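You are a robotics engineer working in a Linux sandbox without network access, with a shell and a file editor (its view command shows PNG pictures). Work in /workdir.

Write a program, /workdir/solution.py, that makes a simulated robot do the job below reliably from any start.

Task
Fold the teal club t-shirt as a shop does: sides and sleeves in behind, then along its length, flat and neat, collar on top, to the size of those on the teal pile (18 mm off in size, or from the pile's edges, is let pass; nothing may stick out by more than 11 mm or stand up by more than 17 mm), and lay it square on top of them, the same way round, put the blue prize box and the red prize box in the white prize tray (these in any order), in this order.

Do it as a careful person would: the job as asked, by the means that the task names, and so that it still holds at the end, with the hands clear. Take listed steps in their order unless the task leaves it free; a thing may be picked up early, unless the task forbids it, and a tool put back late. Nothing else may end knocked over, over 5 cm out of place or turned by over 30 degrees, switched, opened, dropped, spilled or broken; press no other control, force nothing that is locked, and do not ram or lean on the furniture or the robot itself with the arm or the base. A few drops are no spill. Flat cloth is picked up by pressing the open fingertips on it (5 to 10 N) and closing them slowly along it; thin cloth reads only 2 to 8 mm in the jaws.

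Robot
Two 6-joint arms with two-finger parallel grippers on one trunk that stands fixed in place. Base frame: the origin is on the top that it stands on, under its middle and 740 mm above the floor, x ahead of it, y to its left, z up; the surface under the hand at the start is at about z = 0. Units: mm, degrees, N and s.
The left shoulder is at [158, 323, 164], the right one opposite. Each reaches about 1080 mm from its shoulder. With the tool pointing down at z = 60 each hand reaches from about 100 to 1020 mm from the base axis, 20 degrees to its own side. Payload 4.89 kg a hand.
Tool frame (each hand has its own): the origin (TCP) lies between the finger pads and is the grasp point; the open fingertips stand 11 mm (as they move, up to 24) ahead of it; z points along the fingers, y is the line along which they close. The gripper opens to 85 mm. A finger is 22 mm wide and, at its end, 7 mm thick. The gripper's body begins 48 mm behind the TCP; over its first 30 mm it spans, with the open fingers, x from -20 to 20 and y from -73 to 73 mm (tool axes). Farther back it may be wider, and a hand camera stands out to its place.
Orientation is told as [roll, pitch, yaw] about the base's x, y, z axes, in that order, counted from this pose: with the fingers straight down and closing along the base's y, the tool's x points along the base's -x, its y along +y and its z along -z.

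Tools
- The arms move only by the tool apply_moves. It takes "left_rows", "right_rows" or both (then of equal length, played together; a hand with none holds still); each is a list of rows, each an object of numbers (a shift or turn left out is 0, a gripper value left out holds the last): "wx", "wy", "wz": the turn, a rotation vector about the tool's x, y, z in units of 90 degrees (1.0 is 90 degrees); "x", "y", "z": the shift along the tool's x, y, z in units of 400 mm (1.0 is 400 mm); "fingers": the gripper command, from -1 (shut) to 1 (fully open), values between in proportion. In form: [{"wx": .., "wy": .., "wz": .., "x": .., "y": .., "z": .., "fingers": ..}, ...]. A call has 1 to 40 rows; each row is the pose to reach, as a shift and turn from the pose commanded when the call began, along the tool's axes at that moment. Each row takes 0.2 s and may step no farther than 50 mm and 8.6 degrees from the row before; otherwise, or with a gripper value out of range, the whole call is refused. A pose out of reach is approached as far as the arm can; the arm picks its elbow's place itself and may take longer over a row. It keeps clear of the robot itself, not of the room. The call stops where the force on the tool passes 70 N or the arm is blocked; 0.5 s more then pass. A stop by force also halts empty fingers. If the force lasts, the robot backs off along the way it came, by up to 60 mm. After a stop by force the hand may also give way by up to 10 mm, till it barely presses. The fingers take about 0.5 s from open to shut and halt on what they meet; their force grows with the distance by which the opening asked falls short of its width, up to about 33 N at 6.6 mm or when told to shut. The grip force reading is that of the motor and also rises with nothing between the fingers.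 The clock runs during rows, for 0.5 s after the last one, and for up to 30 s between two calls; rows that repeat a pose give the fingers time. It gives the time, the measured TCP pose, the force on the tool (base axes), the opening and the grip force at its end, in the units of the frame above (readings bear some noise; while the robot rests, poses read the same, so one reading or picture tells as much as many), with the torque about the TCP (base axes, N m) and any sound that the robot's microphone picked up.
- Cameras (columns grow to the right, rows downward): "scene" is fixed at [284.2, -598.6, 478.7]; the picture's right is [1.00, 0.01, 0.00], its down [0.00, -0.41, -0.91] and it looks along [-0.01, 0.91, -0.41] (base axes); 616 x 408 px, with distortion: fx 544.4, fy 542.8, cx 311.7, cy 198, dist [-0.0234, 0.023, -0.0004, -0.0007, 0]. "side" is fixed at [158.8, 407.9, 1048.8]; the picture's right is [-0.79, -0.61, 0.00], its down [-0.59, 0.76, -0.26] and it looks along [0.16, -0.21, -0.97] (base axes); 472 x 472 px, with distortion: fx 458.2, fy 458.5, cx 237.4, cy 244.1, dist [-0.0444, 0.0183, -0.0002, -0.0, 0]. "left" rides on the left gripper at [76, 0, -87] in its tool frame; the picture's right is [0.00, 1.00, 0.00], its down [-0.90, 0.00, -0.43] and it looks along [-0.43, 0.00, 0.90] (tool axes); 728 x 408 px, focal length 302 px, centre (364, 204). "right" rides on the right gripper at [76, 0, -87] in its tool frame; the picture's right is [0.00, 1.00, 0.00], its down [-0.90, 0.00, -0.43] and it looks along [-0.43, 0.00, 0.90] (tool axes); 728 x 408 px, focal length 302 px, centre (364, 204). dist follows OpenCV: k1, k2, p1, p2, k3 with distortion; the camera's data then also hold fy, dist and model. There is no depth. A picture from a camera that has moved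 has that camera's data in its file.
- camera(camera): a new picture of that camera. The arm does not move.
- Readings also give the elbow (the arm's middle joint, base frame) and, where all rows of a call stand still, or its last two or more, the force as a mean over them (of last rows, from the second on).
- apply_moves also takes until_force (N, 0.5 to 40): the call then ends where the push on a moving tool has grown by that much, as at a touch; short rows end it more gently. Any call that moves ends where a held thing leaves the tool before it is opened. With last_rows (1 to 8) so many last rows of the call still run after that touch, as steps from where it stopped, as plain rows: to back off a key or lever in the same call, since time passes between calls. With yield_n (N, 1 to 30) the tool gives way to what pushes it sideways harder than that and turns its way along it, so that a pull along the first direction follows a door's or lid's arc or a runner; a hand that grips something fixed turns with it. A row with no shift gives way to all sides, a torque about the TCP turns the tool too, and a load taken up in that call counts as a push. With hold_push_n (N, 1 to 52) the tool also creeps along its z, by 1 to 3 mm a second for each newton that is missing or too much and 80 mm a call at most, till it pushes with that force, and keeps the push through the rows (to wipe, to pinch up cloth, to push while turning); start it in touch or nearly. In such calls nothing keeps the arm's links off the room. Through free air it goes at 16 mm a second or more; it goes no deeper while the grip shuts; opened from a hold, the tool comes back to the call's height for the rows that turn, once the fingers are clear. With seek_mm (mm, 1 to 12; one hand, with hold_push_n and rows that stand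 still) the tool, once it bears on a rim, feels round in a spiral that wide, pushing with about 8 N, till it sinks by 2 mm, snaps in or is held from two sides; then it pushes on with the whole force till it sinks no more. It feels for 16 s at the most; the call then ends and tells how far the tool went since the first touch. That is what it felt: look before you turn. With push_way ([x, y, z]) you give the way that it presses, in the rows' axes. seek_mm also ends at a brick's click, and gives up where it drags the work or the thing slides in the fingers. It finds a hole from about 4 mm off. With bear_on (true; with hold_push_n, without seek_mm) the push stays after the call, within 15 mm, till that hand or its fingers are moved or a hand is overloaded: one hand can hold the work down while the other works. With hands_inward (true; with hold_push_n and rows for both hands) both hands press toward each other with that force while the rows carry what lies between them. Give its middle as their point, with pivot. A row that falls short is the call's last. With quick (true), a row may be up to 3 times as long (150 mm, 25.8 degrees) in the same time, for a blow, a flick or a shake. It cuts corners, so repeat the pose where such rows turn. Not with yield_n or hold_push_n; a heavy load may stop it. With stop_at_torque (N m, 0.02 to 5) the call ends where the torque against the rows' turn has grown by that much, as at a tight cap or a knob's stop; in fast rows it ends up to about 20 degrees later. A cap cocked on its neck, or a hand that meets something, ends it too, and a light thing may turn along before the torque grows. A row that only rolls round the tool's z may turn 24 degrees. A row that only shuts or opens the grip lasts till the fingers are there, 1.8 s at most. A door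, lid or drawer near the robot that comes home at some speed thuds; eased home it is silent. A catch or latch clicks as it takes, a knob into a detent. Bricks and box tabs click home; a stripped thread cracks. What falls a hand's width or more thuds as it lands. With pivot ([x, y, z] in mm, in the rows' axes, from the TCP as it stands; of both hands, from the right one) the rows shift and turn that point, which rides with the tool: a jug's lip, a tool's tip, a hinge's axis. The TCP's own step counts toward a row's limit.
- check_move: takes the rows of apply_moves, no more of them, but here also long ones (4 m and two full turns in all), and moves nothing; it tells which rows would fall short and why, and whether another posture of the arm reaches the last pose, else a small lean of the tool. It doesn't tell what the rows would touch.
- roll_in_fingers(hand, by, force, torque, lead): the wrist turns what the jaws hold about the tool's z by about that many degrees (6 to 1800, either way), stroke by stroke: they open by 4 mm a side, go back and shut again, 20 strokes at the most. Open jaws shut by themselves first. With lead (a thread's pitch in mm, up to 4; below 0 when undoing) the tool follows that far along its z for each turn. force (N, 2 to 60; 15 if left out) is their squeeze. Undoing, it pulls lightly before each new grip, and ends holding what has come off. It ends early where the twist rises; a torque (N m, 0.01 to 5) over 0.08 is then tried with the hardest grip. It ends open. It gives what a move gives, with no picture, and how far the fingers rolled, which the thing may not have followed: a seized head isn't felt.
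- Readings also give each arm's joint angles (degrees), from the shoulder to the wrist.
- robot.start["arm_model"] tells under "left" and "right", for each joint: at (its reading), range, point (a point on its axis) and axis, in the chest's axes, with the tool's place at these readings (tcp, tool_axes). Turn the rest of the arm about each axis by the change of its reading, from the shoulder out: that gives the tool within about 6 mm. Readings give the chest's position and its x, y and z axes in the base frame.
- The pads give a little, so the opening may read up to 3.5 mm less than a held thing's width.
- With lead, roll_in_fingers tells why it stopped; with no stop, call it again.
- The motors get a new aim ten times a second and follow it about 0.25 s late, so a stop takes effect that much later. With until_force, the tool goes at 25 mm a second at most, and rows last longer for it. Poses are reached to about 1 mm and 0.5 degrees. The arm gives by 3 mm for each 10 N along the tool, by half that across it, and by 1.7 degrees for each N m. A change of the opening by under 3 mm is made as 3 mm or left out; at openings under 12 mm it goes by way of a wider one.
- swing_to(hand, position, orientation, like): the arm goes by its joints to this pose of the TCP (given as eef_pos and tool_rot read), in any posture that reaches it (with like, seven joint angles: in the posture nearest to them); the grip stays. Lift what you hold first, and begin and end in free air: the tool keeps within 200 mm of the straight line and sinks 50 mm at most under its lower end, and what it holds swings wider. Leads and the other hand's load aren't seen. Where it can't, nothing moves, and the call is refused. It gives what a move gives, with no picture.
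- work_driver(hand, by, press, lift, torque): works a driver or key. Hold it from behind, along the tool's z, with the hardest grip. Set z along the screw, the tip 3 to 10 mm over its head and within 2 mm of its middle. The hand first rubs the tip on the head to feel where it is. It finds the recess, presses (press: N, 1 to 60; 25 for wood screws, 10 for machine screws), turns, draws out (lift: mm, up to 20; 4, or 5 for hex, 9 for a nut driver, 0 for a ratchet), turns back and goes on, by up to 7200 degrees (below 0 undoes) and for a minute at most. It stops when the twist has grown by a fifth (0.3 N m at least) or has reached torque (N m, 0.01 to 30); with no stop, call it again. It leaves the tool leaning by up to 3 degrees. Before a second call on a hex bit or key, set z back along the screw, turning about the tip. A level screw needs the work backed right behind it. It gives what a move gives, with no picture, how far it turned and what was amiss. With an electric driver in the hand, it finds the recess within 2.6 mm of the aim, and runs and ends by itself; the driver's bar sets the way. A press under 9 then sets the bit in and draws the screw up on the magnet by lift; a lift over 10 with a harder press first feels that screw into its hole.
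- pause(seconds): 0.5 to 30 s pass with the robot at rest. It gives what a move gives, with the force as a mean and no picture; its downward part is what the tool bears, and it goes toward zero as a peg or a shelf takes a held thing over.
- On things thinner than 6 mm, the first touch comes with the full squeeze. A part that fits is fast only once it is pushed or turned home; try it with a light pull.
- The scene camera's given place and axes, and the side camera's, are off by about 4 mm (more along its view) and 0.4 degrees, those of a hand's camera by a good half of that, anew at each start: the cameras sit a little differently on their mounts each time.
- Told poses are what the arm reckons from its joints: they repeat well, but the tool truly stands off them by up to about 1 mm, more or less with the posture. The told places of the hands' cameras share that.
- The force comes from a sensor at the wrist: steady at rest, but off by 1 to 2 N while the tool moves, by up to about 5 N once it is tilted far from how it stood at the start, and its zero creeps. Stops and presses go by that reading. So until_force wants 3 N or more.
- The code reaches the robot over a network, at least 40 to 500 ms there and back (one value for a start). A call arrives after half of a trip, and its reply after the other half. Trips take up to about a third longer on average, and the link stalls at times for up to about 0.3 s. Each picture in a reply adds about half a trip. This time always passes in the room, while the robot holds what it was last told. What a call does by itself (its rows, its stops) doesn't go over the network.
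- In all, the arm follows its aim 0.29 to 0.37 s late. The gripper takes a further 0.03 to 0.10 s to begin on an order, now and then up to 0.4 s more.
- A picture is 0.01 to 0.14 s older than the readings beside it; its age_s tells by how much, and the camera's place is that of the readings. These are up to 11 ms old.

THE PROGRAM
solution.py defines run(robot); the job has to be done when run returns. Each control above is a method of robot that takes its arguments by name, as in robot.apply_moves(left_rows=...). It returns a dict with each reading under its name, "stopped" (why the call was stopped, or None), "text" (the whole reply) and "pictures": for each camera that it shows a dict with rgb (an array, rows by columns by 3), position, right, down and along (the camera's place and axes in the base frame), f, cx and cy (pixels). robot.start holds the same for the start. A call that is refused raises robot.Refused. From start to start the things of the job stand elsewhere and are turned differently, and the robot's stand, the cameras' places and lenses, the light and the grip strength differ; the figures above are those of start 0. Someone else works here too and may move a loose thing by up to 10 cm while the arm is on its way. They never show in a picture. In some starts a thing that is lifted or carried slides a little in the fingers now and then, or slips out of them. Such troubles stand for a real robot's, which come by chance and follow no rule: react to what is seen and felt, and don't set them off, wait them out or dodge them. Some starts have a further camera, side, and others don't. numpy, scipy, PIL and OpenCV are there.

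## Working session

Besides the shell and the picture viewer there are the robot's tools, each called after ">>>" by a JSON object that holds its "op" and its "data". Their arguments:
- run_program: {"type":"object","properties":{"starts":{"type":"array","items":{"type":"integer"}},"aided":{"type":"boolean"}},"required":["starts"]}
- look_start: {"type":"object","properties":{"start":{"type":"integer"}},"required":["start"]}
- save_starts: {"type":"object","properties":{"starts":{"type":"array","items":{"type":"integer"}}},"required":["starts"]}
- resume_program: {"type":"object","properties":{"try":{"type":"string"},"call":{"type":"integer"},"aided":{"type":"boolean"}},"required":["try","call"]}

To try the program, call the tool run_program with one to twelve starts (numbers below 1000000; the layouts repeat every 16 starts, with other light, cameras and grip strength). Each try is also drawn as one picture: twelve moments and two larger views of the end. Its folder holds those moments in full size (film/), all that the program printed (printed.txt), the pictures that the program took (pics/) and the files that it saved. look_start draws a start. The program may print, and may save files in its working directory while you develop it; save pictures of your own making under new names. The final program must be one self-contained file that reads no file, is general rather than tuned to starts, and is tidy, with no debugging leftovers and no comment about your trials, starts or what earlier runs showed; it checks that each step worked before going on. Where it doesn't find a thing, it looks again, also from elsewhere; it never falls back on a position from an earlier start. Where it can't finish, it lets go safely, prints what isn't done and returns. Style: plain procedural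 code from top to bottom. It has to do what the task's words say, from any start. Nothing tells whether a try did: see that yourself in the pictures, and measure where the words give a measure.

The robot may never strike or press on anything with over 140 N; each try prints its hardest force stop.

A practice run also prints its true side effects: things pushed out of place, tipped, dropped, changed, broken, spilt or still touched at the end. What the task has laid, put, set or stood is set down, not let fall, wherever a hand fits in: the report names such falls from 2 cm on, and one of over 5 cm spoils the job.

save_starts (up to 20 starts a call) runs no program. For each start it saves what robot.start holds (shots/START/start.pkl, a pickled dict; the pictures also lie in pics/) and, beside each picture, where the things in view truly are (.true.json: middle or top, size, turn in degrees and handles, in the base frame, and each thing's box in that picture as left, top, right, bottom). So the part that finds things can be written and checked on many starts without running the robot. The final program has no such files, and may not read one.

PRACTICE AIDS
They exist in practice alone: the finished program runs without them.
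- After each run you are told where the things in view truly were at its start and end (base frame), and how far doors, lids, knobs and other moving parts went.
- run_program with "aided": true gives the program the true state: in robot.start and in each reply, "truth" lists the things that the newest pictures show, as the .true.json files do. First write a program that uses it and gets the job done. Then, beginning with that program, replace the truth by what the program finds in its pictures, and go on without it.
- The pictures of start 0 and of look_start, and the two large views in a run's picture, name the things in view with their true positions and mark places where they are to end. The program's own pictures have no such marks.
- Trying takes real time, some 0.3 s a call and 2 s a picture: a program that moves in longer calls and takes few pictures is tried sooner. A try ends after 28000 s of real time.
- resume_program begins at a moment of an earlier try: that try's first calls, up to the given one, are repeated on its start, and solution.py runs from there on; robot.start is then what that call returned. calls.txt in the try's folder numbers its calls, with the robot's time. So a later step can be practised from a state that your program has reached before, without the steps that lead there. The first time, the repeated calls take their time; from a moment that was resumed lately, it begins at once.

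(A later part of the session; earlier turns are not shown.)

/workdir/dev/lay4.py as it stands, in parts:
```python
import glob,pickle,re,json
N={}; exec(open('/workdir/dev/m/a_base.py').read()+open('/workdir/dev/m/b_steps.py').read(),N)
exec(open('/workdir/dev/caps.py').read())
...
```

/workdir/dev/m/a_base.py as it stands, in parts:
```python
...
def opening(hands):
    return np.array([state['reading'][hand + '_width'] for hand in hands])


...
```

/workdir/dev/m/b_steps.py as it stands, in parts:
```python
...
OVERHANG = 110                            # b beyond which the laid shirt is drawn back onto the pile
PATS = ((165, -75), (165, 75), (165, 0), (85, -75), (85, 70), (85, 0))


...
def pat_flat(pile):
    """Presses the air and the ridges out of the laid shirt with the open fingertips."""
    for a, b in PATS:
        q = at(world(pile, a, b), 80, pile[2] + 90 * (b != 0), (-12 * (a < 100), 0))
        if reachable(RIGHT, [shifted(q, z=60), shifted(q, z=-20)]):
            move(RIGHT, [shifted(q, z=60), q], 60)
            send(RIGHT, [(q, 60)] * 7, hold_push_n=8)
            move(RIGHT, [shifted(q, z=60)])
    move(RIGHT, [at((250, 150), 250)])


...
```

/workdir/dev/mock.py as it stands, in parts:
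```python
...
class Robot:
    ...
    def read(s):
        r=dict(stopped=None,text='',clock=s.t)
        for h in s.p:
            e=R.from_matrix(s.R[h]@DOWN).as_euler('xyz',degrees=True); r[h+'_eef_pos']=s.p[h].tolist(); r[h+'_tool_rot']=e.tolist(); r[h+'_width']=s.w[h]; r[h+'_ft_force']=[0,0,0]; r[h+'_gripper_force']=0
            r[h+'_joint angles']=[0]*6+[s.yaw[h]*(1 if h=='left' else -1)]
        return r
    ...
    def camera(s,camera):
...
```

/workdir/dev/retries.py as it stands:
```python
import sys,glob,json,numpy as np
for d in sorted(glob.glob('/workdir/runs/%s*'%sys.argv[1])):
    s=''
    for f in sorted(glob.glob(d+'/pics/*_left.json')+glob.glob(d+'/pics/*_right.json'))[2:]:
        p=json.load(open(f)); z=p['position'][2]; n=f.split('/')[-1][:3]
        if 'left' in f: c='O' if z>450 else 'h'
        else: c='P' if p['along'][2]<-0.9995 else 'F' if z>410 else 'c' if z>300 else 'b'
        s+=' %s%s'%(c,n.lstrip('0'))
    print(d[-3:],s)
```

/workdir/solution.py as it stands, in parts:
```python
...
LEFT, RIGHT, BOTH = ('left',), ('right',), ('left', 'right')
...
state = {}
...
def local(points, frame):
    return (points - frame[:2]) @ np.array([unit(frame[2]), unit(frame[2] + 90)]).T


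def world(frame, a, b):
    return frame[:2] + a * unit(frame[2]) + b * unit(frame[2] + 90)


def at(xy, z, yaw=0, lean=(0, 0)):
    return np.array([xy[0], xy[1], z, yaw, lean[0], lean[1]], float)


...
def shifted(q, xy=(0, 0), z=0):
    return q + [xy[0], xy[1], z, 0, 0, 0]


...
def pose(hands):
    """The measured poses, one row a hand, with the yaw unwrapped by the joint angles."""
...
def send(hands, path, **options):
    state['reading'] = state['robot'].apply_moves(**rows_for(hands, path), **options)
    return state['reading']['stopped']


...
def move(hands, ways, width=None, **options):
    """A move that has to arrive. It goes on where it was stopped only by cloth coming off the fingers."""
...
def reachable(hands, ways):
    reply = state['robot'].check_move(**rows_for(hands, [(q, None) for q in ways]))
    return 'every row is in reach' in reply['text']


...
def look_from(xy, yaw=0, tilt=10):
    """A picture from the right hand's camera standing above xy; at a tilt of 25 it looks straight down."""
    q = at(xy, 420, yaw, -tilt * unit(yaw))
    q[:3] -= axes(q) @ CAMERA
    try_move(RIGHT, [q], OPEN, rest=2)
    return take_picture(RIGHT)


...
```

>>> {"op": "resume_program", "data": {"try": "041_start261", "call": 182, "aided": true}}

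```text
start 261: the program ran to its end; ended at 383 s after 2 calls; force stops 0; side effects: none; picture: runs/046_start261/film.png
truly, at the start (base frame, mm): teal club t-shirt middle [412.0, 650.0, 2.0], its own corners (two of the hem, then the upper outer ends) [[144.0, 479.0, 2.0], [161.0, 843.0, 3.0], [551.0, 918.0, 3.0], [526.0, 370.0, 3.0]], the middle of its top edge [636.0, 639.0, 2.0], 100% lying open; blue prize box middle [369.0, 58.0, 20.0], turned 28.0 degrees; prize tray top [309.0, 217.0, 4.0], turned -89.0 degrees; red prize box middle [409.0, -16.0, 20.0], turned 28.0 degrees; prize board middle [389.0, 21.0, 4.0], turned 28.0 degrees; white prize tray middle [309.0, 217.0, 18.0], turned -89.0 degrees; folded club t-shirt middle [86.0, 196.0, 31.0], turned -90.0 degrees; folded club t-shirt middle [95.0, 200.0, 10.0], turned -92.0 degrees
truly, at the end (base frame, mm): teal club t-shirt middle [85.0, 191.0, 53.0], its own corners (two of the hem, then the upper outer ends) [[184.0, 291.0, 43.0], [194.0, 132.0, 49.0], [145.0, 232.0, 47.0], [132.0, 149.0, 58.0]], the middle of its top edge [209.0, 195.0, 39.0], 27% lying open; blue prize box middle [309.0, 261.0, 16.0], turned 2.0 degrees; prize tray top [309.0, 217.0, 4.0], turned -89.0 degrees; red prize box middle [312.0, 181.0, 16.0], turned 2.0 degrees; white prize tray middle [309.0, 217.0, 18.0], turned -89.0 degrees; folded club t-shirt middle [86.0, 196.0, 31.0], turned -90.0 degrees; prize board middle [389.0, 21.0, 4.0], turned 28.0 degrees; folded club t-shirt middle [95.0, 200.0, 10.0], turned -92.0 degrees
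scene {'name': 'teal club t-shirt', 'centre': [85.0, 191.0, 53.0], 'corners': [[-22.0, 282.0, 57.0], [-25.0, 99.0, 60.0], [188.0, 84.0, 55.0], [190.0, 303.0, 57.0]], 'top_z': 78.0, 'own_corners': [[184.0, 291.0, 43.0], [194.0, 132.0, 49.0], [145.0, 232.0, 47.0], [132.0, 149.0, 58.0]], 'lies_open': 0.27, 'neck': [209.0, 195.0, 39.0]}
scene {'name': 'folded club t-shirt', 'centre': [86.0, 196.0, 31.0], 'size': [215.0, 244.0, 21.0], 'yaw': -90.0, 'tilt': 0, 'foot_top_z': [21.0, 41.0]}
scene {'name': 'folded club t-shirt', 'centre': [95.0, 200.0, 10.0], 'size': [215.0, 244.0, 21.0], 'yaw': -92.0, 'tilt': 0, 'foot_top_z': [-2.0, 22.0]}
right {'name': 'teal club t-shirt', 'centre': [85.0, 191.0, 53.0], 'corners': [[-22.0, 282.0, 57.0], [-25.0, 99.0, 60.0], [188.0, 84.0, 55.0], [190.0, 303.0, 57.0]], 'top_z': 78.0, 'own_corners': [[184.0, 291.0, 43.0], [194.0, 132.0, 49.0], [145.0, 232.0, 47.0], [132.0, 149.0, 58.0]], 'lies_open': 0.27, 'neck': [209.0, 195.0, 39.0]}
right {'name': 'folded club t-shirt', 'centre': [86.0, 196.0, 31.0], 'size': [215.0, 244.0, 21.0], 'yaw': -90.0, 'tilt': 0, 'foot_top_z': [21.0, 41.0]}
right {'name': 'folded club t-shirt', 'centre': [95.0, 200.0, 10.0], 'size': [215.0, 244.0, 21.0], 'yaw': -92.0, 'tilt': 0, 'foot_top_z': [-2.0, 22.0]}
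```

>>> {"op": "resume_program", "data": {"try": "041_start258", "call": 158, "aided": true}}

```text
start 258: the program ran to its end; ended at 342 s after 2 calls; force stops 0; side effects: none; picture: runs/047_start258/film.png
truly, at the start (base frame, mm): teal club t-shirt middle [473.0, 638.0, 2.0], its own corners (two of the hem, then the upper outer ends) [[214.0, 454.0, 2.0], [212.0, 819.0, 3.0], [598.0, 913.0, 3.0], [601.0, 364.0, 3.0]], the middle of its top edge [697.0, 639.0, 2.0], 100% lying open; blue prize box middle [357.0, 60.0, 20.0], turned -90.0 degrees; prize tray top [315.0, 233.0, 4.0], turned -92.0 degrees; red prize box middle [273.0, 60.0, 20.0], turned -90.0 degrees; prize board middle [315.0, 60.0, 4.0], turned -90.0 degrees; white prize tray middle [315.0, 233.0, 18.0], turned -92.0 degrees
truly, at the end (base frame, mm): teal club t-shirt middle [74.0, 191.0, 54.0], its own corners (two of the hem, then the upper outer ends) [[188.0, 252.0, 46.0], [161.0, 136.0, 44.0], [122.0, 231.0, 52.0], [117.0, 136.0, 69.0]], the middle of its top edge [197.0, 173.0, 42.0], 28% lying open; blue prize box middle [316.0, 273.0, 16.0], turned -1.0 degrees; prize tray top [315.0, 233.0, 4.0], turned -92.0 degrees; red prize box middle [315.0, 196.0, 16.0], turned -91.0 degrees; prize board middle [315.0, 60.0, 4.0], turned -90.0 degrees; white prize tray middle [315.0, 233.0, 18.0], turned -92.0 degrees; folded club t-shirt middle [79.0, 193.0, 31.0], turned -92.0 degrees; folded club t-shirt middle [89.0, 195.0, 10.0], turned -94.0 degrees
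scene {'name': 'teal club t-shirt', 'centre': [74.0, 191.0, 54.0], 'corners': [[-39.0, 105.0, 56.0], [191.0, 89.0, 45.0], [196.0, 285.0, 55.0], [-31.0, 284.0, 54.0]], 'top_z': 78.0, 'own_corners': [[188.0, 252.0, 46.0], [161.0, 136.0, 44.0], [122.0, 231.0, 52.0], [117.0, 136.0, 69.0]], 'lies_open': 0.28, 'neck': [197.0, 173.0, 42.0]}
scene {'name': 'folded club t-shirt', 'centre': [79.0, 193.0, 31.0], 'size': [215.0, 244.0, 21.0], 'yaw': -92.0, 'tilt': 0, 'foot_top_z': [21.0, 41.0]}
scene {'name': 'folded club t-shirt', 'centre': [89.0, 195.0, 10.0], 'size': [215.0, 244.0, 21.0], 'yaw': -94.0, 'tilt': 0, 'foot_top_z': [-2.0, 22.0]}
right {'name': 'teal club t-shirt', 'centre': [74.0, 191.0, 54.0], 'corners': [[-39.0, 105.0, 56.0], [191.0, 89.0, 45.0], [196.0, 285.0, 55.0], [-31.0, 284.0, 54.0]], 'top_z': 78.0, 'own_corners': [[188.0, 252.0, 46.0], [161.0, 136.0, 44.0], [122.0, 231.0, 52.0], [117.0, 136.0, 69.0]], 'lies_open': 0.28, 'neck': [197.0, 173.0, 42.0]}
right {'name': 'folded club t-shirt', 'centre': [79.0, 193.0, 31.0], 'size': [215.0, 244.0, 21.0], 'yaw': -92.0, 'tilt': 0, 'foot_top_z': [21.0, 41.0]}
right {'name': 'folded club t-shirt', 'centre': [89.0, 195.0, 10.0], 'size': [215.0, 244.0, 21.0], 'yaw': -94.0, 'tilt': 0, 'foot_top_z': [-2.0, 22.0]}
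```

```bash
cd /workdir; cp dev/solution_041.py solution.py; cmp solution.py runs/041_start269/solution.py && echo restored
```

```text
restored
```

```bash
cd /workdir; cat > dev/m/x8.py <<'EOF'


def report(tag):
    T = state['robot'].camera(camera='scene')['truth']
    s = [o for o in T if o['name'].startswith('teal')][0]
    P = max((o for o in T if o['name'].startswith('folded')), key=lambda o: o['centre'][2])
    f = np.r_[P['centre'][:2], P['yaw'] + 90]
    print(tag, 'top', s['top_z'], [[*local(np.array(p[:2]), f).round().astype(int).tolist(), int(p[2])] for p in s['corners'] + s['own_corners'][2:]], flush=True)
    return np.r_[world(f, -120, 0), f[2]]


def pat(pile, a, b, turn, force, widths):
    q = at(world(pile, a, b), 80 + 12 * (widths[0] < 30), pile[2] + turn, (-12 * (a < 100), 0))
    if not reachable(RIGHT, [shifted(q, z=60), shifted(q, z=-20)]):
        print('no reach', a, b); return
    move(RIGHT, [shifted(q, z=60), q], widths[0])
    send(RIGHT, [(q, w) for w in widths], hold_push_n=force)
    z = pose(RIGHT)[0, 2]
    move(RIGHT, [shifted(q, z=60)])
    report('pat %d %d turn %d %d N w %d-%d z %.0f' % (a, b, turn, force, widths[0], widths[-1], z))


def run(robot):
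    state.update(robot=robot, reading=robot.start, mount={hand: np.zeros(2) for hand in BOTH})
    pile = report('start')
    for a, b in ((140, -45), (140, -80), (140, 45), (140, 0)):
        pat(pile, a, b, 90, 8, [45] * 7)
    for a, b in ((150, -50), (150, 50)):
        pat(pile, a, b, 0, 18, [50] * 9)
    for a, b in ((150, -65), (150, -25)):
        pat(pile, a, b, 0, 8, [25] * 6 + [30, 35, 40, 45])
    look_from(world(pile, 160, 0), tilt=25)
EOF
cat dev/solution_041.py dev/m/x8.py > solution.py
```

```text
(no output)
```

>>> {"op": "resume_program", "data": {"try": "041_start258", "call": 158, "aided": true}}

```text
start 258: the program ran to its end; ended at 389 s after 44 calls; force stops 0; side effects: none; picture: runs/048_start258/film.png
truly, at the start (base frame, mm): teal club t-shirt middle [473.0, 638.0, 2.0], its own corners (two of the hem, then the upper outer ends) [[214.0, 454.0, 2.0], [212.0, 819.0, 3.0], [598.0, 913.0, 3.0], [601.0, 364.0, 3.0]], the middle of its top edge [697.0, 639.0, 2.0], 100% lying open; blue prize box middle [357.0, 60.0, 20.0], turned -90.0 degrees; prize tray top [315.0, 233.0, 4.0], turned -92.0 degrees; red prize box middle [273.0, 60.0, 20.0], turned -90.0 degrees; prize board middle [315.0, 60.0, 4.0], turned -90.0 degrees; white prize tray middle [315.0, 233.0, 18.0], turned -92.0 degrees
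truly, at the end (base frame, mm): teal club t-shirt middle [74.0, 191.0, 53.0], its own corners (two of the hem, then the upper outer ends) [[189.0, 252.0, 45.0], [161.0, 137.0, 45.0], [122.0, 229.0, 49.0], [116.0, 138.0, 66.0]], the middle of its top edge [200.0, 174.0, 41.0], 28% lying open; blue prize box middle [316.0, 273.0, 16.0], turned -1.0 degrees; prize tray top [315.0, 233.0, 4.0], turned -92.0 degrees; red prize box middle [315.0, 196.0, 16.0], turned -91.0 degrees; folded club t-shirt middle [79.0, 193.0, 31.0], turned -92.0 degrees; folded club t-shirt middle [89.0, 195.0, 10.0], turned -94.0 degrees; white prize tray middle [315.0, 233.0, 18.0], turned -92.0 degrees; prize board middle [315.0, 60.0, 4.0], turned -90.0 degrees
start top 78.0 [[-115, -92, 56], [116, -100, 45], [114, 96, 55], [-113, 87, 54], [42, 39, 52], [40, -56, 69]]
pat 140 -45 turn 90 8 N w 45-45 z 76 top 75.0 [[-115, -92, 56], [118, -102, 45], [114, 96, 54], [-113, 87, 54], [42, 39, 52], [40, -57, 66]]
pat 140 -80 turn 90 8 N w 45-45 z 70 top 75.0 [[-115, -92, 56], [117, -104, 45], [115, 95, 55], [-113, 87, 55], [43, 40, 52], [40, -58, 66]]
pat 140 45 turn 90 8 N w 45-45 z 72 top 75.0 [[-115, -92, 56], [117, -103, 44], [115, 96, 55], [-113, 87, 54], [42, 39, 49], [40, -57, 66]]
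pat 140 0 turn 90 8 N w 45-45 z 73 top 76.0 [[-115, -91, 57], [116, -103, 44], [114, 97, 55], [-113, 87, 54], [42, 39, 49], [40, -56, 67]]
pat 150 -50 turn 0 18 N w 50-50 z 70 top 76.0 [[-115, -92, 56], [116, -104, 44], [114, 96, 54], [-112, 87, 54], [43, 39, 49], [39, -56, 67]]
pat 150 50 turn 0 18 N w 50-50 z 70 top 76.0 [[-115, -92, 57], [116, -104, 44], [114, 97, 53], [-112, 88, 55], [42, 37, 49], [40, -56, 67]]
pat 150 -65 turn 0 8 N w 25-45 z 76 top 76.0 [[-115, -92, 57], [117, -101, 45], [114, 97, 53], [-112, 88, 55], [42, 37, 49], [39, -53, 66]]
pat 150 -25 turn 0 8 N w 25-45 z 76 top 74.0 [[-115, -92, 56], [117, -103, 43], [114, 97, 53], [-112, 88, 55], [42, 37, 49], [39, -54, 66]]
```

>>> {"op": "resume_program", "data": {"try": "041_start261", "call": 182, "aided": true}}

```text
start 261: the program ran to its end; ended at 433 s after 45 calls; force stops 0; side effects: none; picture: runs/049_start261/film.png
truly, at the start (base frame, mm): teal club t-shirt middle [412.0, 650.0, 2.0], its own corners (two of the hem, then the upper outer ends) [[144.0, 479.0, 2.0], [161.0, 843.0, 3.0], [551.0, 918.0, 3.0], [526.0, 370.0, 3.0]], the middle of its top edge [636.0, 639.0, 2.0], 100% lying open; blue prize box middle [369.0, 58.0, 20.0], turned 28.0 degrees; prize tray top [309.0, 217.0, 4.0], turned -89.0 degrees; red prize box middle [409.0, -16.0, 20.0], turned 28.0 degrees; prize board middle [389.0, 21.0, 4.0], turned 28.0 degrees; white prize tray middle [309.0, 217.0, 18.0], turned -89.0 degrees; folded club t-shirt middle [86.0, 196.0, 31.0], turned -90.0 degrees; folded club t-shirt middle [95.0, 200.0, 10.0], turned -92.0 degrees
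truly, at the end (base frame, mm): teal club t-shirt middle [86.0, 190.0, 53.0], its own corners (two of the hem, then the upper outer ends) [[188.0, 290.0, 46.0], [195.0, 131.0, 49.0], [145.0, 232.0, 47.0], [132.0, 148.0, 56.0]], the middle of its top edge [208.0, 193.0, 40.0], 27% lying open; blue prize box middle [309.0, 261.0, 16.0], turned 2.0 degrees; prize tray top [309.0, 217.0, 4.0], turned -89.0 degrees; red prize box middle [312.0, 181.0, 16.0], turned 2.0 degrees; folded club t-shirt middle [86.0, 196.0, 31.0], turned -90.0 degrees; folded club t-shirt middle [95.0, 200.0, 10.0], turned -92.0 degrees; white prize tray middle [309.0, 217.0, 18.0], turned -89.0 degrees; prize board middle [389.0, 21.0, 4.0], turned 28.0 degrees
start top 78.0 [[-108, 86, 57], [-111, -97, 60], [102, -112, 55], [104, 107, 57], [59, 36, 47], [46, -47, 58]]
pat 140 -45 turn 90 8 N w 45-45 z 72 top 78.0 [[-108, 86, 57], [-111, -97, 60], [103, -111, 56], [104, 107, 57], [59, 36, 47], [46, -47, 56]]
pat 140 -80 turn 90 8 N w 45-45 z 75 top 76.0 [[-108, 86, 57], [-111, -97, 60], [101, -113, 56], [104, 107, 56], [59, 36, 47], [46, -47, 57]]
pat 140 45 turn 90 8 N w 45-45 z 71 top 76.0 [[-108, 85, 57], [-111, -98, 60], [101, -113, 56], [104, 106, 58], [59, 36, 47], [46, -47, 57]]
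pat 140 0 turn 90 8 N w 45-45 z 71 top 76.0 [[-108, 85, 57], [-111, -98, 60], [101, -113, 56], [104, 106, 58], [59, 36, 47], [46, -47, 57]]
pat 150 -50 turn 0 18 N w 50-50 z 70 top 75.0 [[-108, 86, 57], [-110, -98, 60], [100, -113, 56], [104, 106, 57], [59, 36, 47], [46, -47, 57]]
pat 150 50 turn 0 18 N w 50-50 z 69 top 75.0 [[-107, 86, 57], [-110, -97, 60], [100, -113, 56], [105, 106, 59], [60, 36, 47], [46, -47, 57]]
pat 150 -65 turn 0 8 N w 25-45 z 73 top 75.0 [[-107, 86, 58], [-110, -97, 60], [100, -114, 57], [105, 106, 59], [60, 36, 47], [46, -47, 56]]
pat 150 -25 turn 0 8 N w 25-45 z 73 top 76.0 [[-107, 86, 58], [-111, -97, 59], [100, -114, 56], [105, 105, 59], [59, 36, 47], [46, -48, 56]]
```

```bash
cd /workdir; cp dev/solution_041.py solution.py; cmp solution.py runs/041_start269/solution.py && echo restored
```

```text
restored
```

```bash
cd /workdir; python3 - <<'EOF'
p='dev/m/b_steps.py'; s=open(p).read()
old="PATS = ((165, -75), (165, 75), (165, 0), (85, -75), (85, 70), (85, 0))\n"
new="""# Presses on the laid shirt: a, b and the opening. The last ones go over the cuffs, where it is thickest.
PATS = ((165, -75, 60), (165, 75, 60), (165, 0, 60), (85, -75, 60), (85, 70, 60), (85, 0, 60),
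        (140, 45, 45), (140, -45, 45), (140, -80, 45))
"""
assert old in s; s=s.replace(old,new)
old="""    for a, b in PATS:
        q = at(world(pile, a, b), 80, pile[2] + 90 * (b != 0), (-12 * (a < 100), 0))
        if reachable(RIGHT, [shifted(q, z=60), shifted(q, z=-20)]):
            move(RIGHT, [shifted(q, z=60), q], 60)
            send(RIGHT, [(q, 60)] * 7, hold_push_n=8)
"""
new="""    for a, b, width in PATS:
        q = at(world(pile, a, b), 80, pile[2] + 90 * (b != 0), (-12 * (a < 100), 0))
        if reachable(RIGHT, [shifted(q, z=60), shifted(q, z=-20)]):
            move(RIGHT, [shifted(q, z=60), q], width)
            send(RIGHT, [(q, width)] * 7, hold_push_n=8)
"""
assert old in s; s=s.replace(old,new); open(p,'w').write(s)
EOF
cat dev/m/a_base.py dev/m/b_steps.py > solution.py; awk 'length>120' solution.py; python3 dev/mock.py 0 70 2>&1 | tail -3; rm -rf __pycache__; diff dev/solution_041.py solution.py; cp solution.py dev/solution_050.py; ls runs | grep -E "start(27[0-9]|28[01])$"
```

```text
Stopped: the boxes could not be put in the tray
Not done: put the boxes in the tray
618c618,620
< PATS = ((165, -75), (165, 75), (165, 0), (85, -75), (85, 70), (85, 0))
---
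> # Presses on the laid shirt: a, b and the opening. The last ones go over the cuffs, where it is thickest.
> PATS = ((165, -75, 60), (165, 75, 60), (165, 0, 60), (85, -75, 60), (85, 70, 60), (85, 0, 60),
>         (140, 45, 45), (140, -45, 45), (140, -80, 45))
744c746
<     for a, b in PATS:
---
>     for a, b, width in PATS:
747,748c749,750
<             move(RIGHT, [shifted(q, z=60), q], 60)
<             send(RIGHT, [(q, 60)] * 7, hold_push_n=8)
---
>             move(RIGHT, [shifted(q, z=60), q], width)
>             send(RIGHT, [(q, width)] * 7, hold_push_n=8)
```

>>> {"op": "run_program", "data": {"starts": [270,271,272,273,274,275,276,277,278,279,280,281]}}

```text
start 270: the program ran to its end; ended at 358 s after 164 calls; force stops 0; side effects: none; picture: runs/050_start270/film.png
truly, at the start (base frame, mm): teal club t-shirt middle [426.0, 652.0, 2.0], its own corners (two of the hem, then the upper outer ends) [[161.0, 478.0, 2.0], [172.0, 842.0, 3.0], [561.0, 922.0, 3.0], [544.0, 373.0, 3.0]], the middle of its top edge [650.0, 645.0, 2.0], 100% lying open; blue prize box middle [415.0, 7.0, 20.0], turned -126.0 degrees; prize tray top [311.0, 218.0, 4.0], turned -91.0 degrees; red prize box middle [347.0, 57.0, 20.0], turned -126.0 degrees; prize board middle [381.0, 32.0, 4.0], turned -126.0 degrees; white prize tray middle [311.0, 218.0, 18.0], turned -91.0 degrees
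truly, at the end (base frame, mm): teal club t-shirt middle [81.0, 204.0, 54.0], its own corners (two of the hem, then the upper outer ends) [[207.0, 252.0, 53.0], [190.0, 156.0, 50.0], [131.0, 256.0, 55.0], [119.0, 161.0, 63.0]], the middle of its top edge [204.0, 201.0, 45.0], 26% lying open; blue prize box middle [313.0, 260.0, 16.0], turned 0.0 degrees; prize tray top [311.0, 218.0, 4.0], turned -91.0 degrees; red prize box middle [313.0, 184.0, 16.0], turned -90.0 degrees; white prize tray middle [311.0, 218.0, 18.0], turned -91.0 degrees; prize board middle [381.0, 32.0, 4.0], turned -126.0 degrees; folded club t-shirt middle [86.0, 206.0, 31.0], turned -92.0 degrees; folded club t-shirt middle [95.0, 207.0, 10.0], turned -94.0 degrees
Done.

start 271: the program ran to its end; ended at 414 s after 177 calls; force stops 0; side effects: none; picture: runs/050_start271/film.png
truly, at the start (base frame, mm): teal club t-shirt middle [449.0, 625.0, 2.0], its own corners (two of the hem, then the upper outer ends) [[189.0, 443.0, 2.0], [189.0, 807.0, 3.0], [576.0, 900.0, 3.0], [576.0, 350.0, 3.0]], the middle of its top edge [673.0, 625.0, 2.0], 100% lying open; blue prize box middle [401.0, -3.0, 20.0], turned -132.0 degrees; prize tray top [315.0, 226.0, 4.0], turned -87.0 degrees; red prize box middle [338.0, 53.0, 20.0], turned -132.0 degrees; prize board middle [369.0, 25.0, 4.0], turned -132.0 degrees; white prize tray middle [315.0, 226.0, 18.0], turned -87.0 degrees
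truly, at the end (base frame, mm): teal club t-shirt middle [66.0, 202.0, 52.0], its own corners (two of the hem, then the upper outer ends) [[182.0, 238.0, 46.0], [164.0, 132.0, 43.0], [108.0, 258.0, 52.0], [110.0, 161.0, 59.0]], the middle of its top edge [196.0, 202.0, 42.0], 29% lying open; blue prize box middle [308.0, 271.0, 16.0], turned 4.0 degrees; prize tray top [315.0, 226.0, 4.0], turned -87.0 degrees; red prize box middle [316.0, 190.0, 16.0], turned 5.0 degrees; prize board middle [369.0, 25.0, 4.0], turned -132.0 degrees; white prize tray middle [315.0, 226.0, 18.0], turned -87.0 degrees; folded club t-shirt middle [79.0, 199.0, 31.0], turned -91.0 degrees; folded club t-shirt middle [88.0, 202.0, 10.0], turned -93.0 degrees
Done.

start 272: the program ran to its end; ended at 452 s after 182 calls; force stops 0; side effects: none; picture: runs/050_start272/film.png
truly, at the start (base frame, mm): teal club t-shirt middle [449.0, 625.0, 2.0], its own corners (two of the hem, then the upper outer ends) [[189.0, 443.0, 2.0], [189.0, 807.0, 3.0], [576.0, 900.0, 3.0], [576.0, 350.0, 3.0]], the middle of its top edge [673.0, 625.0, 2.0], 100% lying open; blue prize box middle [432.0, 4.0, 20.0], turned -105.0 degrees; prize tray top [310.0, 220.0, 4.0], turned -90.0 degrees; red prize box middle [351.0, 26.0, 20.0], turned -105.0 degrees; prize board middle [391.0, 15.0, 4.0], turned -105.0 degrees; white prize tray middle [310.0, 220.0, 18.0], turned -90.0 degrees
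truly, at the end (base frame, mm): teal club t-shirt middle [76.0, 202.0, 53.0], its own corners (two of the hem, then the upper outer ends) [[202.0, 234.0, 44.0], [178.0, 122.0, 46.0], [113.0, 254.0, 51.0], [124.0, 156.0, 60.0]], the middle of its top edge [199.0, 189.0, 43.0], 28% lying open; blue prize box middle [312.0, 263.0, 16.0], turned 0.0 degrees; prize tray top [310.0, 220.0, 4.0], turned -90.0 degrees; red prize box middle [313.0, 183.0, 16.0], turned -89.0 degrees; white prize tray middle [310.0, 220.0, 18.0], turned -90.0 degrees; folded club t-shirt middle [84.0, 201.0, 31.0], turned -93.0 degrees; prize board middle [391.0, 15.0, 4.0], turned -105.0 degrees; folded club t-shirt middle [93.0, 201.0, 10.0], turned -96.0 degrees
Done.

start 273: the program ran to its end; ended at 456 s after 195 calls; force stops 0; side effects: none; picture: runs/050_start273/film.png
truly, at the start (base frame, mm): teal club t-shirt middle [430.0, 640.0, 2.0], its own corners (two of the hem, then the upper outer ends) [[167.0, 462.0, 2.0], [173.0, 826.0, 3.0], [561.0, 912.0, 3.0], [553.0, 363.0, 3.0]], the middle of its top edge [654.0, 636.0, 2.0], 100% lying open; blue prize box middle [359.0, 18.0, 20.0], turned 87.0 degrees; prize tray top [315.0, 223.0, 4.0], turned -94.0 degrees; red prize box middle [443.0, 13.0, 20.0], turned 87.0 degrees; prize board middle [401.0, 16.0, 4.0], turned 87.0 degrees; white prize tray middle [315.0, 223.0, 18.0], turned -94.0 degrees; folded club t-shirt middle [87.0, 190.0, 31.0], turned -87.0 degrees
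truly, at the end (base frame, mm): teal club t-shirt middle [82.0, 187.0, 53.0], its own corners (two of the hem, then the upper outer ends) [[189.0, 208.0, 49.0], [192.0, 139.0, 50.0], [123.0, 248.0, 51.0], [133.0, 156.0, 56.0]], the middle of its top edge [204.0, 177.0, 43.0], 26% lying open; blue prize box middle [318.0, 262.0, 16.0], turned 178.0 degrees; prize tray top [315.0, 223.0, 4.0], turned -94.0 degrees; red prize box middle [315.0, 185.0, 16.0], turned 88.0 degrees; white prize tray middle [315.0, 223.0, 18.0], turned -94.0 degrees; folded club t-shirt middle [87.0, 190.0, 31.0], turned -87.0 degrees; prize board middle [401.0, 16.0, 4.0], turned 87.0 degrees; folded club t-shirt middle [97.0, 196.0, 10.0], turned -90.0 degrees
Done.

start 274: the program ran to its end; ended at 337 s after 171 calls; force stops 0; side effects: none; picture: runs/050_start274/film.png
truly, at the start (base frame, mm): teal club t-shirt middle [473.0, 638.0, 2.0], its own corners (two of the hem, then the upper outer ends) [[214.0, 454.0, 2.0], [212.0, 819.0, 3.0], [598.0, 913.0, 3.0], [601.0, 364.0, 3.0]], the middle of its top edge [697.0, 639.0, 2.0], 100% lying open; blue prize box middle [357.0, 60.0, 20.0], turned -90.0 degrees; prize tray top [315.0, 233.0, 4.0], turned -92.0 degrees; red prize box middle [273.0, 60.0, 20.0], turned -90.0 degrees; prize board middle [315.0, 60.0, 4.0], turned -90.0 degrees; white prize tray middle [315.0, 233.0, 18.0], turned -92.0 degrees
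truly, at the end (base frame, mm): teal club t-shirt middle [75.0, 189.0, 52.0], its own corners (two of the hem, then the upper outer ends) [[191.0, 236.0, 47.0], [176.0, 138.0, 52.0], [129.0, 239.0, 56.0], [112.0, 151.0, 59.0]], the middle of its top edge [202.0, 184.0, 40.0], 29% lying open; blue prize box middle [315.0, 276.0, 16.0], turned -1.0 degrees; prize tray top [315.0, 233.0, 4.0], turned -92.0 degrees; red prize box middle [313.0, 196.0, 16.0], turned -91.0 degrees; prize board middle [315.0, 60.0, 4.0], turned -90.0 degrees; white prize tray middle [315.0, 233.0, 18.0], turned -92.0 degrees; folded club t-shirt middle [79.0, 193.0, 31.0], turned -92.0 degrees; folded club t-shirt middle [89.0, 195.0, 10.0], turned -94.0 degrees
Done.

start 275: the program ran to its end; ended at 343 s after 170 calls; force stops 0; side effects: none; picture: runs/050_start275/film.png
truly, at the start (base frame, mm): teal club t-shirt middle [478.0, 647.0, 2.0], its own corners (two of the hem, then the upper outer ends) [[216.0, 467.0, 2.0], [220.0, 832.0, 3.0], [608.0, 920.0, 3.0], [602.0, 371.0, 3.0]], the middle of its top edge [702.0, 645.0, 2.0], 100% lying open; blue prize box middle [381.0, -31.0, 20.0], turned 168.0 degrees; prize tray top [310.0, 220.0, 4.0], turned -90.0 degrees; red prize box middle [398.0, 52.0, 20.0], turned 168.0 degrees; prize board middle [390.0, 11.0, 4.0], turned 168.0 degrees; white prize tray middle [310.0, 220.0, 18.0], turned -90.0 degrees
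truly, at the end (base frame, mm): teal club t-shirt middle [78.0, 211.0, 54.0], its own corners (two of the hem, then the upper outer ends) [[178.0, 257.0, 48.0], [182.0, 173.0, 49.0], [121.0, 256.0, 55.0], [125.0, 160.0, 65.0]], the middle of its top edge [209.0, 194.0, 42.0], 28% lying open; blue prize box middle [310.0, 261.0, 16.0], turned -179.0 degrees; prize tray top [310.0, 220.0, 4.0], turned -90.0 degrees; red prize box middle [310.0, 180.0, 16.0], turned -180.0 degrees; white prize tray middle [310.0, 220.0, 18.0], turned -90.0 degrees; folded club t-shirt middle [88.0, 215.0, 31.0], turned -90.0 degrees; prize board middle [390.0, 11.0, 4.0], turned 168.0 degrees; folded club t-shirt middle [97.0, 219.0, 10.0], turned -92.0 degrees
Done.

start 276: the program ran to its end; ended at 382 s after 179 calls; force stops 0; side effects: none; picture: runs/050_start276/film.png
truly, at the start (base frame, mm): teal club t-shirt middle [451.0, 640.0, 2.0], its own corners (two of the hem, then the upper outer ends) [[192.0, 456.0, 2.0], [190.0, 821.0, 2.0], [576.0, 915.0, 3.0], [579.0, 366.0, 3.0]], the middle of its top edge [675.0, 641.0, 2.0], 100% lying open; blue prize box middle [348.0, 14.0, 20.0], turned 117.0 degrees; prize tray top [314.0, 237.0, 4.0], turned -90.0 degrees; red prize box middle [423.0, 51.0, 20.0], turned 117.0 degrees; prize board middle [385.0, 32.0, 4.0], turned 117.0 degrees; white prize tray middle [314.0, 237.0, 18.0], turned -90.0 degrees
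truly, at the end (base frame, mm): teal club t-shirt middle [83.0, 211.0, 53.0], its own corners (two of the hem, then the upper outer ends) [[189.0, 244.0, 45.0], [178.0, 131.0, 49.0], [116.0, 283.0, 56.0], [145.0, 167.0, 61.0]], the middle of its top edge [214.0, 200.0, 39.0], 27% lying open; blue prize box middle [313.0, 277.0, 16.0], turned -178.0 degrees; prize tray top [314.0, 237.0, 4.0], turned -90.0 degrees; red prize box middle [314.0, 198.0, 16.0], turned 90.0 degrees; prize board middle [386.0, 32.0, 4.0], turned 117.0 degrees; white prize tray middle [314.0, 237.0, 18.0], turned -90.0 degrees; folded club t-shirt middle [89.0, 214.0, 31.0], turned -89.0 degrees; folded club t-shirt middle [98.0, 218.0, 10.0], turned -91.0 degrees
Done.

start 277: the program ran to its end; ended at 393 s after 182 calls; force stops 0; side effects: none; picture: runs/050_start277/film.png
truly, at the start (base frame, mm): teal club t-shirt middle [412.0, 650.0, 2.0], its own corners (two of the hem, then the upper outer ends) [[144.0, 479.0, 2.0], [161.0, 843.0, 3.0], [551.0, 918.0, 3.0], [526.0, 370.0, 3.0]], the middle of its top edge [636.0, 639.0, 2.0], 100% lying open; blue prize box middle [369.0, 58.0, 20.0], turned 28.0 degrees; prize tray top [309.0, 217.0, 4.0], turned -89.0 degrees; red prize box middle [409.0, -16.0, 20.0], turned 28.0 degrees; prize board middle [389.0, 21.0, 4.0], turned 28.0 degrees; white prize tray middle [309.0, 217.0, 18.0], turned -89.0 degrees; folded club t-shirt middle [86.0, 196.0, 31.0], turned -90.0 degrees; folded club t-shirt middle [95.0, 200.0, 10.0], turned -92.0 degrees
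truly, at the end (base frame, mm): teal club t-shirt middle [75.0, 196.0, 53.0], its own corners (two of the hem, then the upper outer ends) [[183.0, 229.0, 46.0], [193.0, 147.0, 48.0], [116.0, 241.0, 52.0], [122.0, 161.0, 59.0]], the middle of its top edge [199.0, 189.0, 43.0], 28% lying open; blue prize box middle [306.0, 259.0, 16.0], turned 3.0 degrees; prize tray top [309.0, 217.0, 4.0], turned -89.0 degrees; red prize box middle [308.0, 177.0, 16.0], turned 1.0 degrees; white prize tray middle [309.0, 217.0, 18.0], turned -89.0 degrees; folded club t-shirt middle [86.0, 196.0, 31.0], turned -90.0 degrees; prize board middle [389.0, 21.0, 4.0], turned 28.0 degrees; folded club t-shirt middle [95.0, 200.0, 10.0], turned -92.0 degrees
Done.

start 278: the program ran to its end; ended at 395 s after 170 calls; force stops 0; side effects: none; picture: runs/050_start278/film.png
truly, at the start (base frame, mm): teal club t-shirt middle [460.0, 657.0, 2.0], its own corners (two of the hem, then the upper outer ends) [[204.0, 470.0, 2.0], [197.0, 834.0, 3.0], [582.0, 934.0, 3.0], [592.0, 385.0, 3.0]], the middle of its top edge [684.0, 661.0, 2.0], 100% lying open; blue prize box middle [418.0, 44.0, 20.0], turned -91.0 degrees; prize tray top [310.0, 220.0, 4.0], turned -90.0 degrees; red prize box middle [334.0, 45.0, 20.0], turned -91.0 degrees; prize board middle [376.0, 44.0, 4.0], turned -91.0 degrees; white prize tray middle [310.0, 220.0, 18.0], turned -90.0 degrees
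truly, at the end (base frame, mm): teal club t-shirt middle [76.0, 202.0, 53.0], its own corners (two of the hem, then the upper outer ends) [[200.0, 269.0, 52.0], [190.0, 165.0, 50.0], [100.0, 255.0, 51.0], [110.0, 149.0, 57.0]], the middle of its top edge [196.0, 193.0, 46.0], 27% lying open; blue prize box middle [311.0, 263.0, 16.0], turned 1.0 degrees; prize tray top [310.0, 220.0, 4.0], turned -90.0 degrees; red prize box middle [312.0, 186.0, 16.0], turned -89.0 degrees; white prize tray middle [310.0, 220.0, 18.0], turned -90.0 degrees; prize board middle [376.0, 44.0, 4.0], turned -91.0 degrees; folded club t-shirt middle [85.0, 202.0, 31.0], turned -90.0 degrees; folded club t-shirt middle [94.0, 205.0, 10.0], turned -93.0 degrees
Done.

start 279: the program ran to its end; ended at 434 s after 193 calls; force stops 0; side effects: none; picture: runs/050_start279/film.png
truly, at the start (base frame, mm): teal club t-shirt middle [403.0, 659.0, 2.0], its own corners (two of the hem, then the upper outer ends) [[139.0, 483.0, 2.0], [148.0, 847.0, 3.0], [536.0, 930.0, 3.0], [523.0, 382.0, 3.0]], the middle of its top edge [627.0, 654.0, 2.0], 100% lying open; blue prize box middle [344.0, 56.0, 20.0], turned -62.0 degrees; prize tray top [260.0, 220.0, 4.0], turned -90.0 degrees; red prize box middle [270.0, 16.0, 20.0], turned -62.0 degrees; prize board middle [307.0, 36.0, 4.0], turned -62.0 degrees; white prize tray middle [260.0, 220.0, 18.0], turned -90.0 degrees
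truly, at the end (base frame, mm): teal club t-shirt middle [19.0, 169.0, 52.0], its own corners (two of the hem, then the upper outer ends) [[127.0, 196.0, 52.0], [127.0, 120.0, 49.0], [87.0, 201.0, 53.0], [45.0, 129.0, 55.0]], the middle of its top edge [147.0, 185.0, 44.0], 28% lying open; blue prize box middle [262.0, 262.0, 16.0], turned 1.0 degrees; prize tray top [260.0, 220.0, 4.0], turned -90.0 degrees; red prize box middle [261.0, 185.0, 16.0], turned -90.0 degrees; prize board middle [307.0, 36.0, 4.0], turned -62.0 degrees; white prize tray middle [260.0, 220.0, 18.0], turned -90.0 degrees; folded club t-shirt middle [32.0, 178.0, 31.0], turned -87.0 degrees; folded club t-shirt middle [42.0, 183.0, 10.0], turned -90.0 degrees
Done.

start 280: the program ran to its end; ended at 404 s after 188 calls; force stops 0; side effects: none; picture: runs/050_start280/film.png
truly, at the start (base frame, mm): teal club t-shirt middle [439.0, 643.0, 2.0], its own corners (two of the hem, then the upper outer ends) [[175.0, 466.0, 2.0], [184.0, 831.0, 3.0], [572.0, 914.0, 3.0], [560.0, 366.0, 3.0]], the middle of its top edge [663.0, 638.0, 2.0], 100% lying open; blue prize box middle [357.0, 60.0, 20.0], turned -90.0 degrees; prize tray top [310.0, 220.0, 4.0], turned -90.0 degrees; red prize box middle [273.0, 60.0, 20.0], turned -90.0 degrees; prize board middle [315.0, 60.0, 4.0], turned -90.0 degrees; white prize tray middle [310.0, 220.0, 18.0], turned -90.0 degrees
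truly, at the end (base frame, mm): teal club t-shirt middle [72.0, 211.0, 53.0], its own corners (two of the hem, then the upper outer ends) [[188.0, 248.0, 49.0], [192.0, 133.0, 49.0], [107.0, 265.0, 51.0], [114.0, 197.0, 56.0]], the middle of its top edge [193.0, 213.0, 48.0], 27% lying open; blue prize box middle [307.0, 264.0, 16.0], turned 0.0 degrees; prize tray top [310.0, 220.0, 4.0], turned -90.0 degrees; red prize box middle [308.0, 183.0, 16.0], turned -90.0 degrees; prize board middle [315.0, 60.0, 4.0], turned -90.0 degrees; white prize tray middle [310.0, 220.0, 18.0], turned -90.0 degrees; folded club t-shirt middle [82.0, 216.0, 31.0], turned -89.0 degrees; folded club t-shirt middle [91.0, 220.0, 10.0], turned -92.0 degrees
Done.

start 281: the program ran to its end; ended at 403 s after 165 calls; force stops 0; side effects: none; picture: runs/050_start281/film.png
truly, at the start (base frame, mm): teal club t-shirt middle [449.0, 625.0, 2.0], its own corners (two of the hem, then the upper outer ends) [[189.0, 443.0, 2.0], [189.0, 807.0, 3.0], [576.0, 900.0, 3.0], [576.0, 350.0, 3.0]], the middle of its top edge [673.0, 625.0, 2.0], 100% lying open; blue prize box middle [357.0, 60.0, 20.0], turned -90.0 degrees; prize tray top [316.0, 228.0, 4.0], turned -93.0 degrees; red prize box middle [273.0, 60.0, 20.0], turned -90.0 degrees; prize board middle [315.0, 60.0, 4.0], turned -90.0 degrees; white prize tray middle [316.0, 228.0, 18.0], turned -93.0 degrees
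truly, at the end (base frame, mm): teal club t-shirt middle [73.0, 208.0, 53.0], its own corners (two of the hem, then the upper outer ends) [[185.0, 237.0, 50.0], [177.0, 142.0, 45.0], [109.0, 264.0, 55.0], [117.0, 169.0, 60.0]], the middle of its top edge [203.0, 209.0, 45.0], 28% lying open; blue prize box middle [316.0, 271.0, 16.0], turned -3.0 degrees; prize tray top [316.0, 228.0, 4.0], turned -93.0 degrees; red prize box middle [313.0, 190.0, 16.0], turned -93.0 degrees; prize board middle [315.0, 60.0, 4.0], turned -90.0 degrees; white prize tray middle [316.0, 228.0, 18.0], turned -93.0 degrees; folded club t-shirt middle [81.0, 209.0, 31.0], turned -88.0 degrees; folded club t-shirt middle [90.0, 214.0, 10.0], turned -91.0 degrees
Done.
```

```bash
cd /workdir; cmp solution.py runs/050_start281/solution.py && echo same file; python3 dev/final_view.py 050; python3 dev/retries.py 050
```

```text
same file
270 14 pile a -119..123 b 108/-108 | 100/-102 104/-100 106/-99 108/-105 109/-106 109/-105 | a -123..135 b 109/-106 looks 2 Done.
271 15 pile a -120..118 b 106/-106 | 106/-101 107/-100 108/-102 110/-101 110/-100 110/-98 | a -133..126 b 110/-102 looks 3 Done.
272 0 pile a -119..122 b 106/-107 | 109/-97 106/-100 109/-105 110/-107 110/-107 109/-105 | a -129..131 b 110/-107 looks 3 Done.
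273 1 pile a -120..120 b 105/-109 | 95/-92 96/-98 98/-103 99/-111 99/-114 97/-115 | a -130..128 b 99/-115 looks 3 Done.
274 2 pile a -120..120 b 106/-109 | 102/-105 103/-108 104/-111 103/-115 103/-116 103/-115 | a -127..127 b 104/-116 looks 3 Done.
275 3 pile a -119..119 b 104/-107 | 92/-107 92/-107 94/-107 95/-109 96/-110 95/-109 | a -129..128 b 96/-110 looks 2 Done.
276 4 pile a -121..119 b 104/-108 | 97/-100 97/-101 98/-106 98/-107 101/-107 102/-108 | a -130..128 b 102/-108 looks 2 Done.
277 5 pile a -121..117 b 105/-107 | 100/-108 102/-107 105/-108 108/-109 110/-109 110/-107 | a -126..121 b 110/-109 looks 3 Done.
278 6 pile a -118..123 b 107/-107 | 101/-104 106/-104 106/-107 105/-107 103/-106 104/-105 | a -122..125 b 106/-107 looks 2 Done.
279 7 pile a -121..125 b 106/-109 | 102/-103 102/-106 101/-109 100/-118 100/-121 100/-120 | a -131..126 b 102/-121 looks 3 Done.
280 8 pile a -122..119 b 106/-107 | 98/-103 101/-104 102/-109 103/-114 101/-115 98/-114 | a -126..122 b 103/-115 looks 3 Done.
281 9 pile a -120..119 b 105/-108 | 105/-101 105/-103 104/-106 105/-109 105/-109 105/-108 | a -129..125 b 105/-109 looks 2 Done.
270  F4 F8 F12 P14 O19 O22 O26 O30 O32 O50 O60 h66 O71 O81 O92 O95 O102 F112 P127 P170 F172 b174 F186 b188 F199
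271  F4 F8 F12 P15 O20 O22 O26 O30 O32 O50 O60 h66 O71 O79 O88 O100 O102 O110 F119 P133 P141 P184 F186 b188 F200 b202 F213
272  F4 F8 F12 P15 O20 O23 O27 O31 O33 O51 O62 h68 O74 O84 O96 O98 O106 O118 F129 P143 P151 P194 F196 b198 F209 b211 F222
273  F3 F8 F12 P15 O20 O22 O26 O30 O32 O51 O59 O67 O76 h83 O88 O95 O104 O116 O118 O126 F135 P149 P157 P204 F207 b209 F220 b222 F233
274  F4 F8 F12 P14 O19 O21 O25 O29 O31 O49 O59 h65 O70 O79 O91 O93 O101 F111 P125 P133 P175 F178 b180 F191 b193 F204
275  F3 F7 F11 P13 O18 O21 O25 O29 O31 O47 O57 h64 O71 O81 O92 O95 O102 F113 P128 P171 F173 F175 F177 b180 F191 b193 F205
276  F4 F8 F12 P14 O19 O21 O25 O29 O31 O49 O58 O67 h75 O81 O89 O100 O111 O113 O120 F130 P144 P186 F188 b190 F201 b203 F214
277  F4 F8 F12 P14 O19 O22 O26 O30 O32 O50 O60 h66 O71 O80 O89 O100 O102 O110 F119 P133 P141 P190 F192 b194 F205 b207 F219
278  F4 F8 F12 P15 O20 O23 O27 O31 O33 O51 O59 O68 h75 O80 O89 O100 O102 O110 F119 P133 P178 F180 b182 F194 b196 F207
279  F4 F8 F12 P14 O20 O22 O26 O30 O32 O50 O70 O79 h86 O92 O100 O112 O114 O122 F131 P145 P153 P201 F203 b205 F217 b219 F230
280  F3 F8 F12 P14 O19 O22 O26 O30 O32 O49 O60 h66 O71 O80 O87 O96 O107 O109 O117 F126 P140 P148 P196 F198 b200 F211 b213 F224
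281  F4 F8 F12 P15 O20 O23 O27 O31 O33 O51 O61 h67 O72 O83 O95 O97 O105 F115 P130 P173 F175 b177 F188 b191 F202
```

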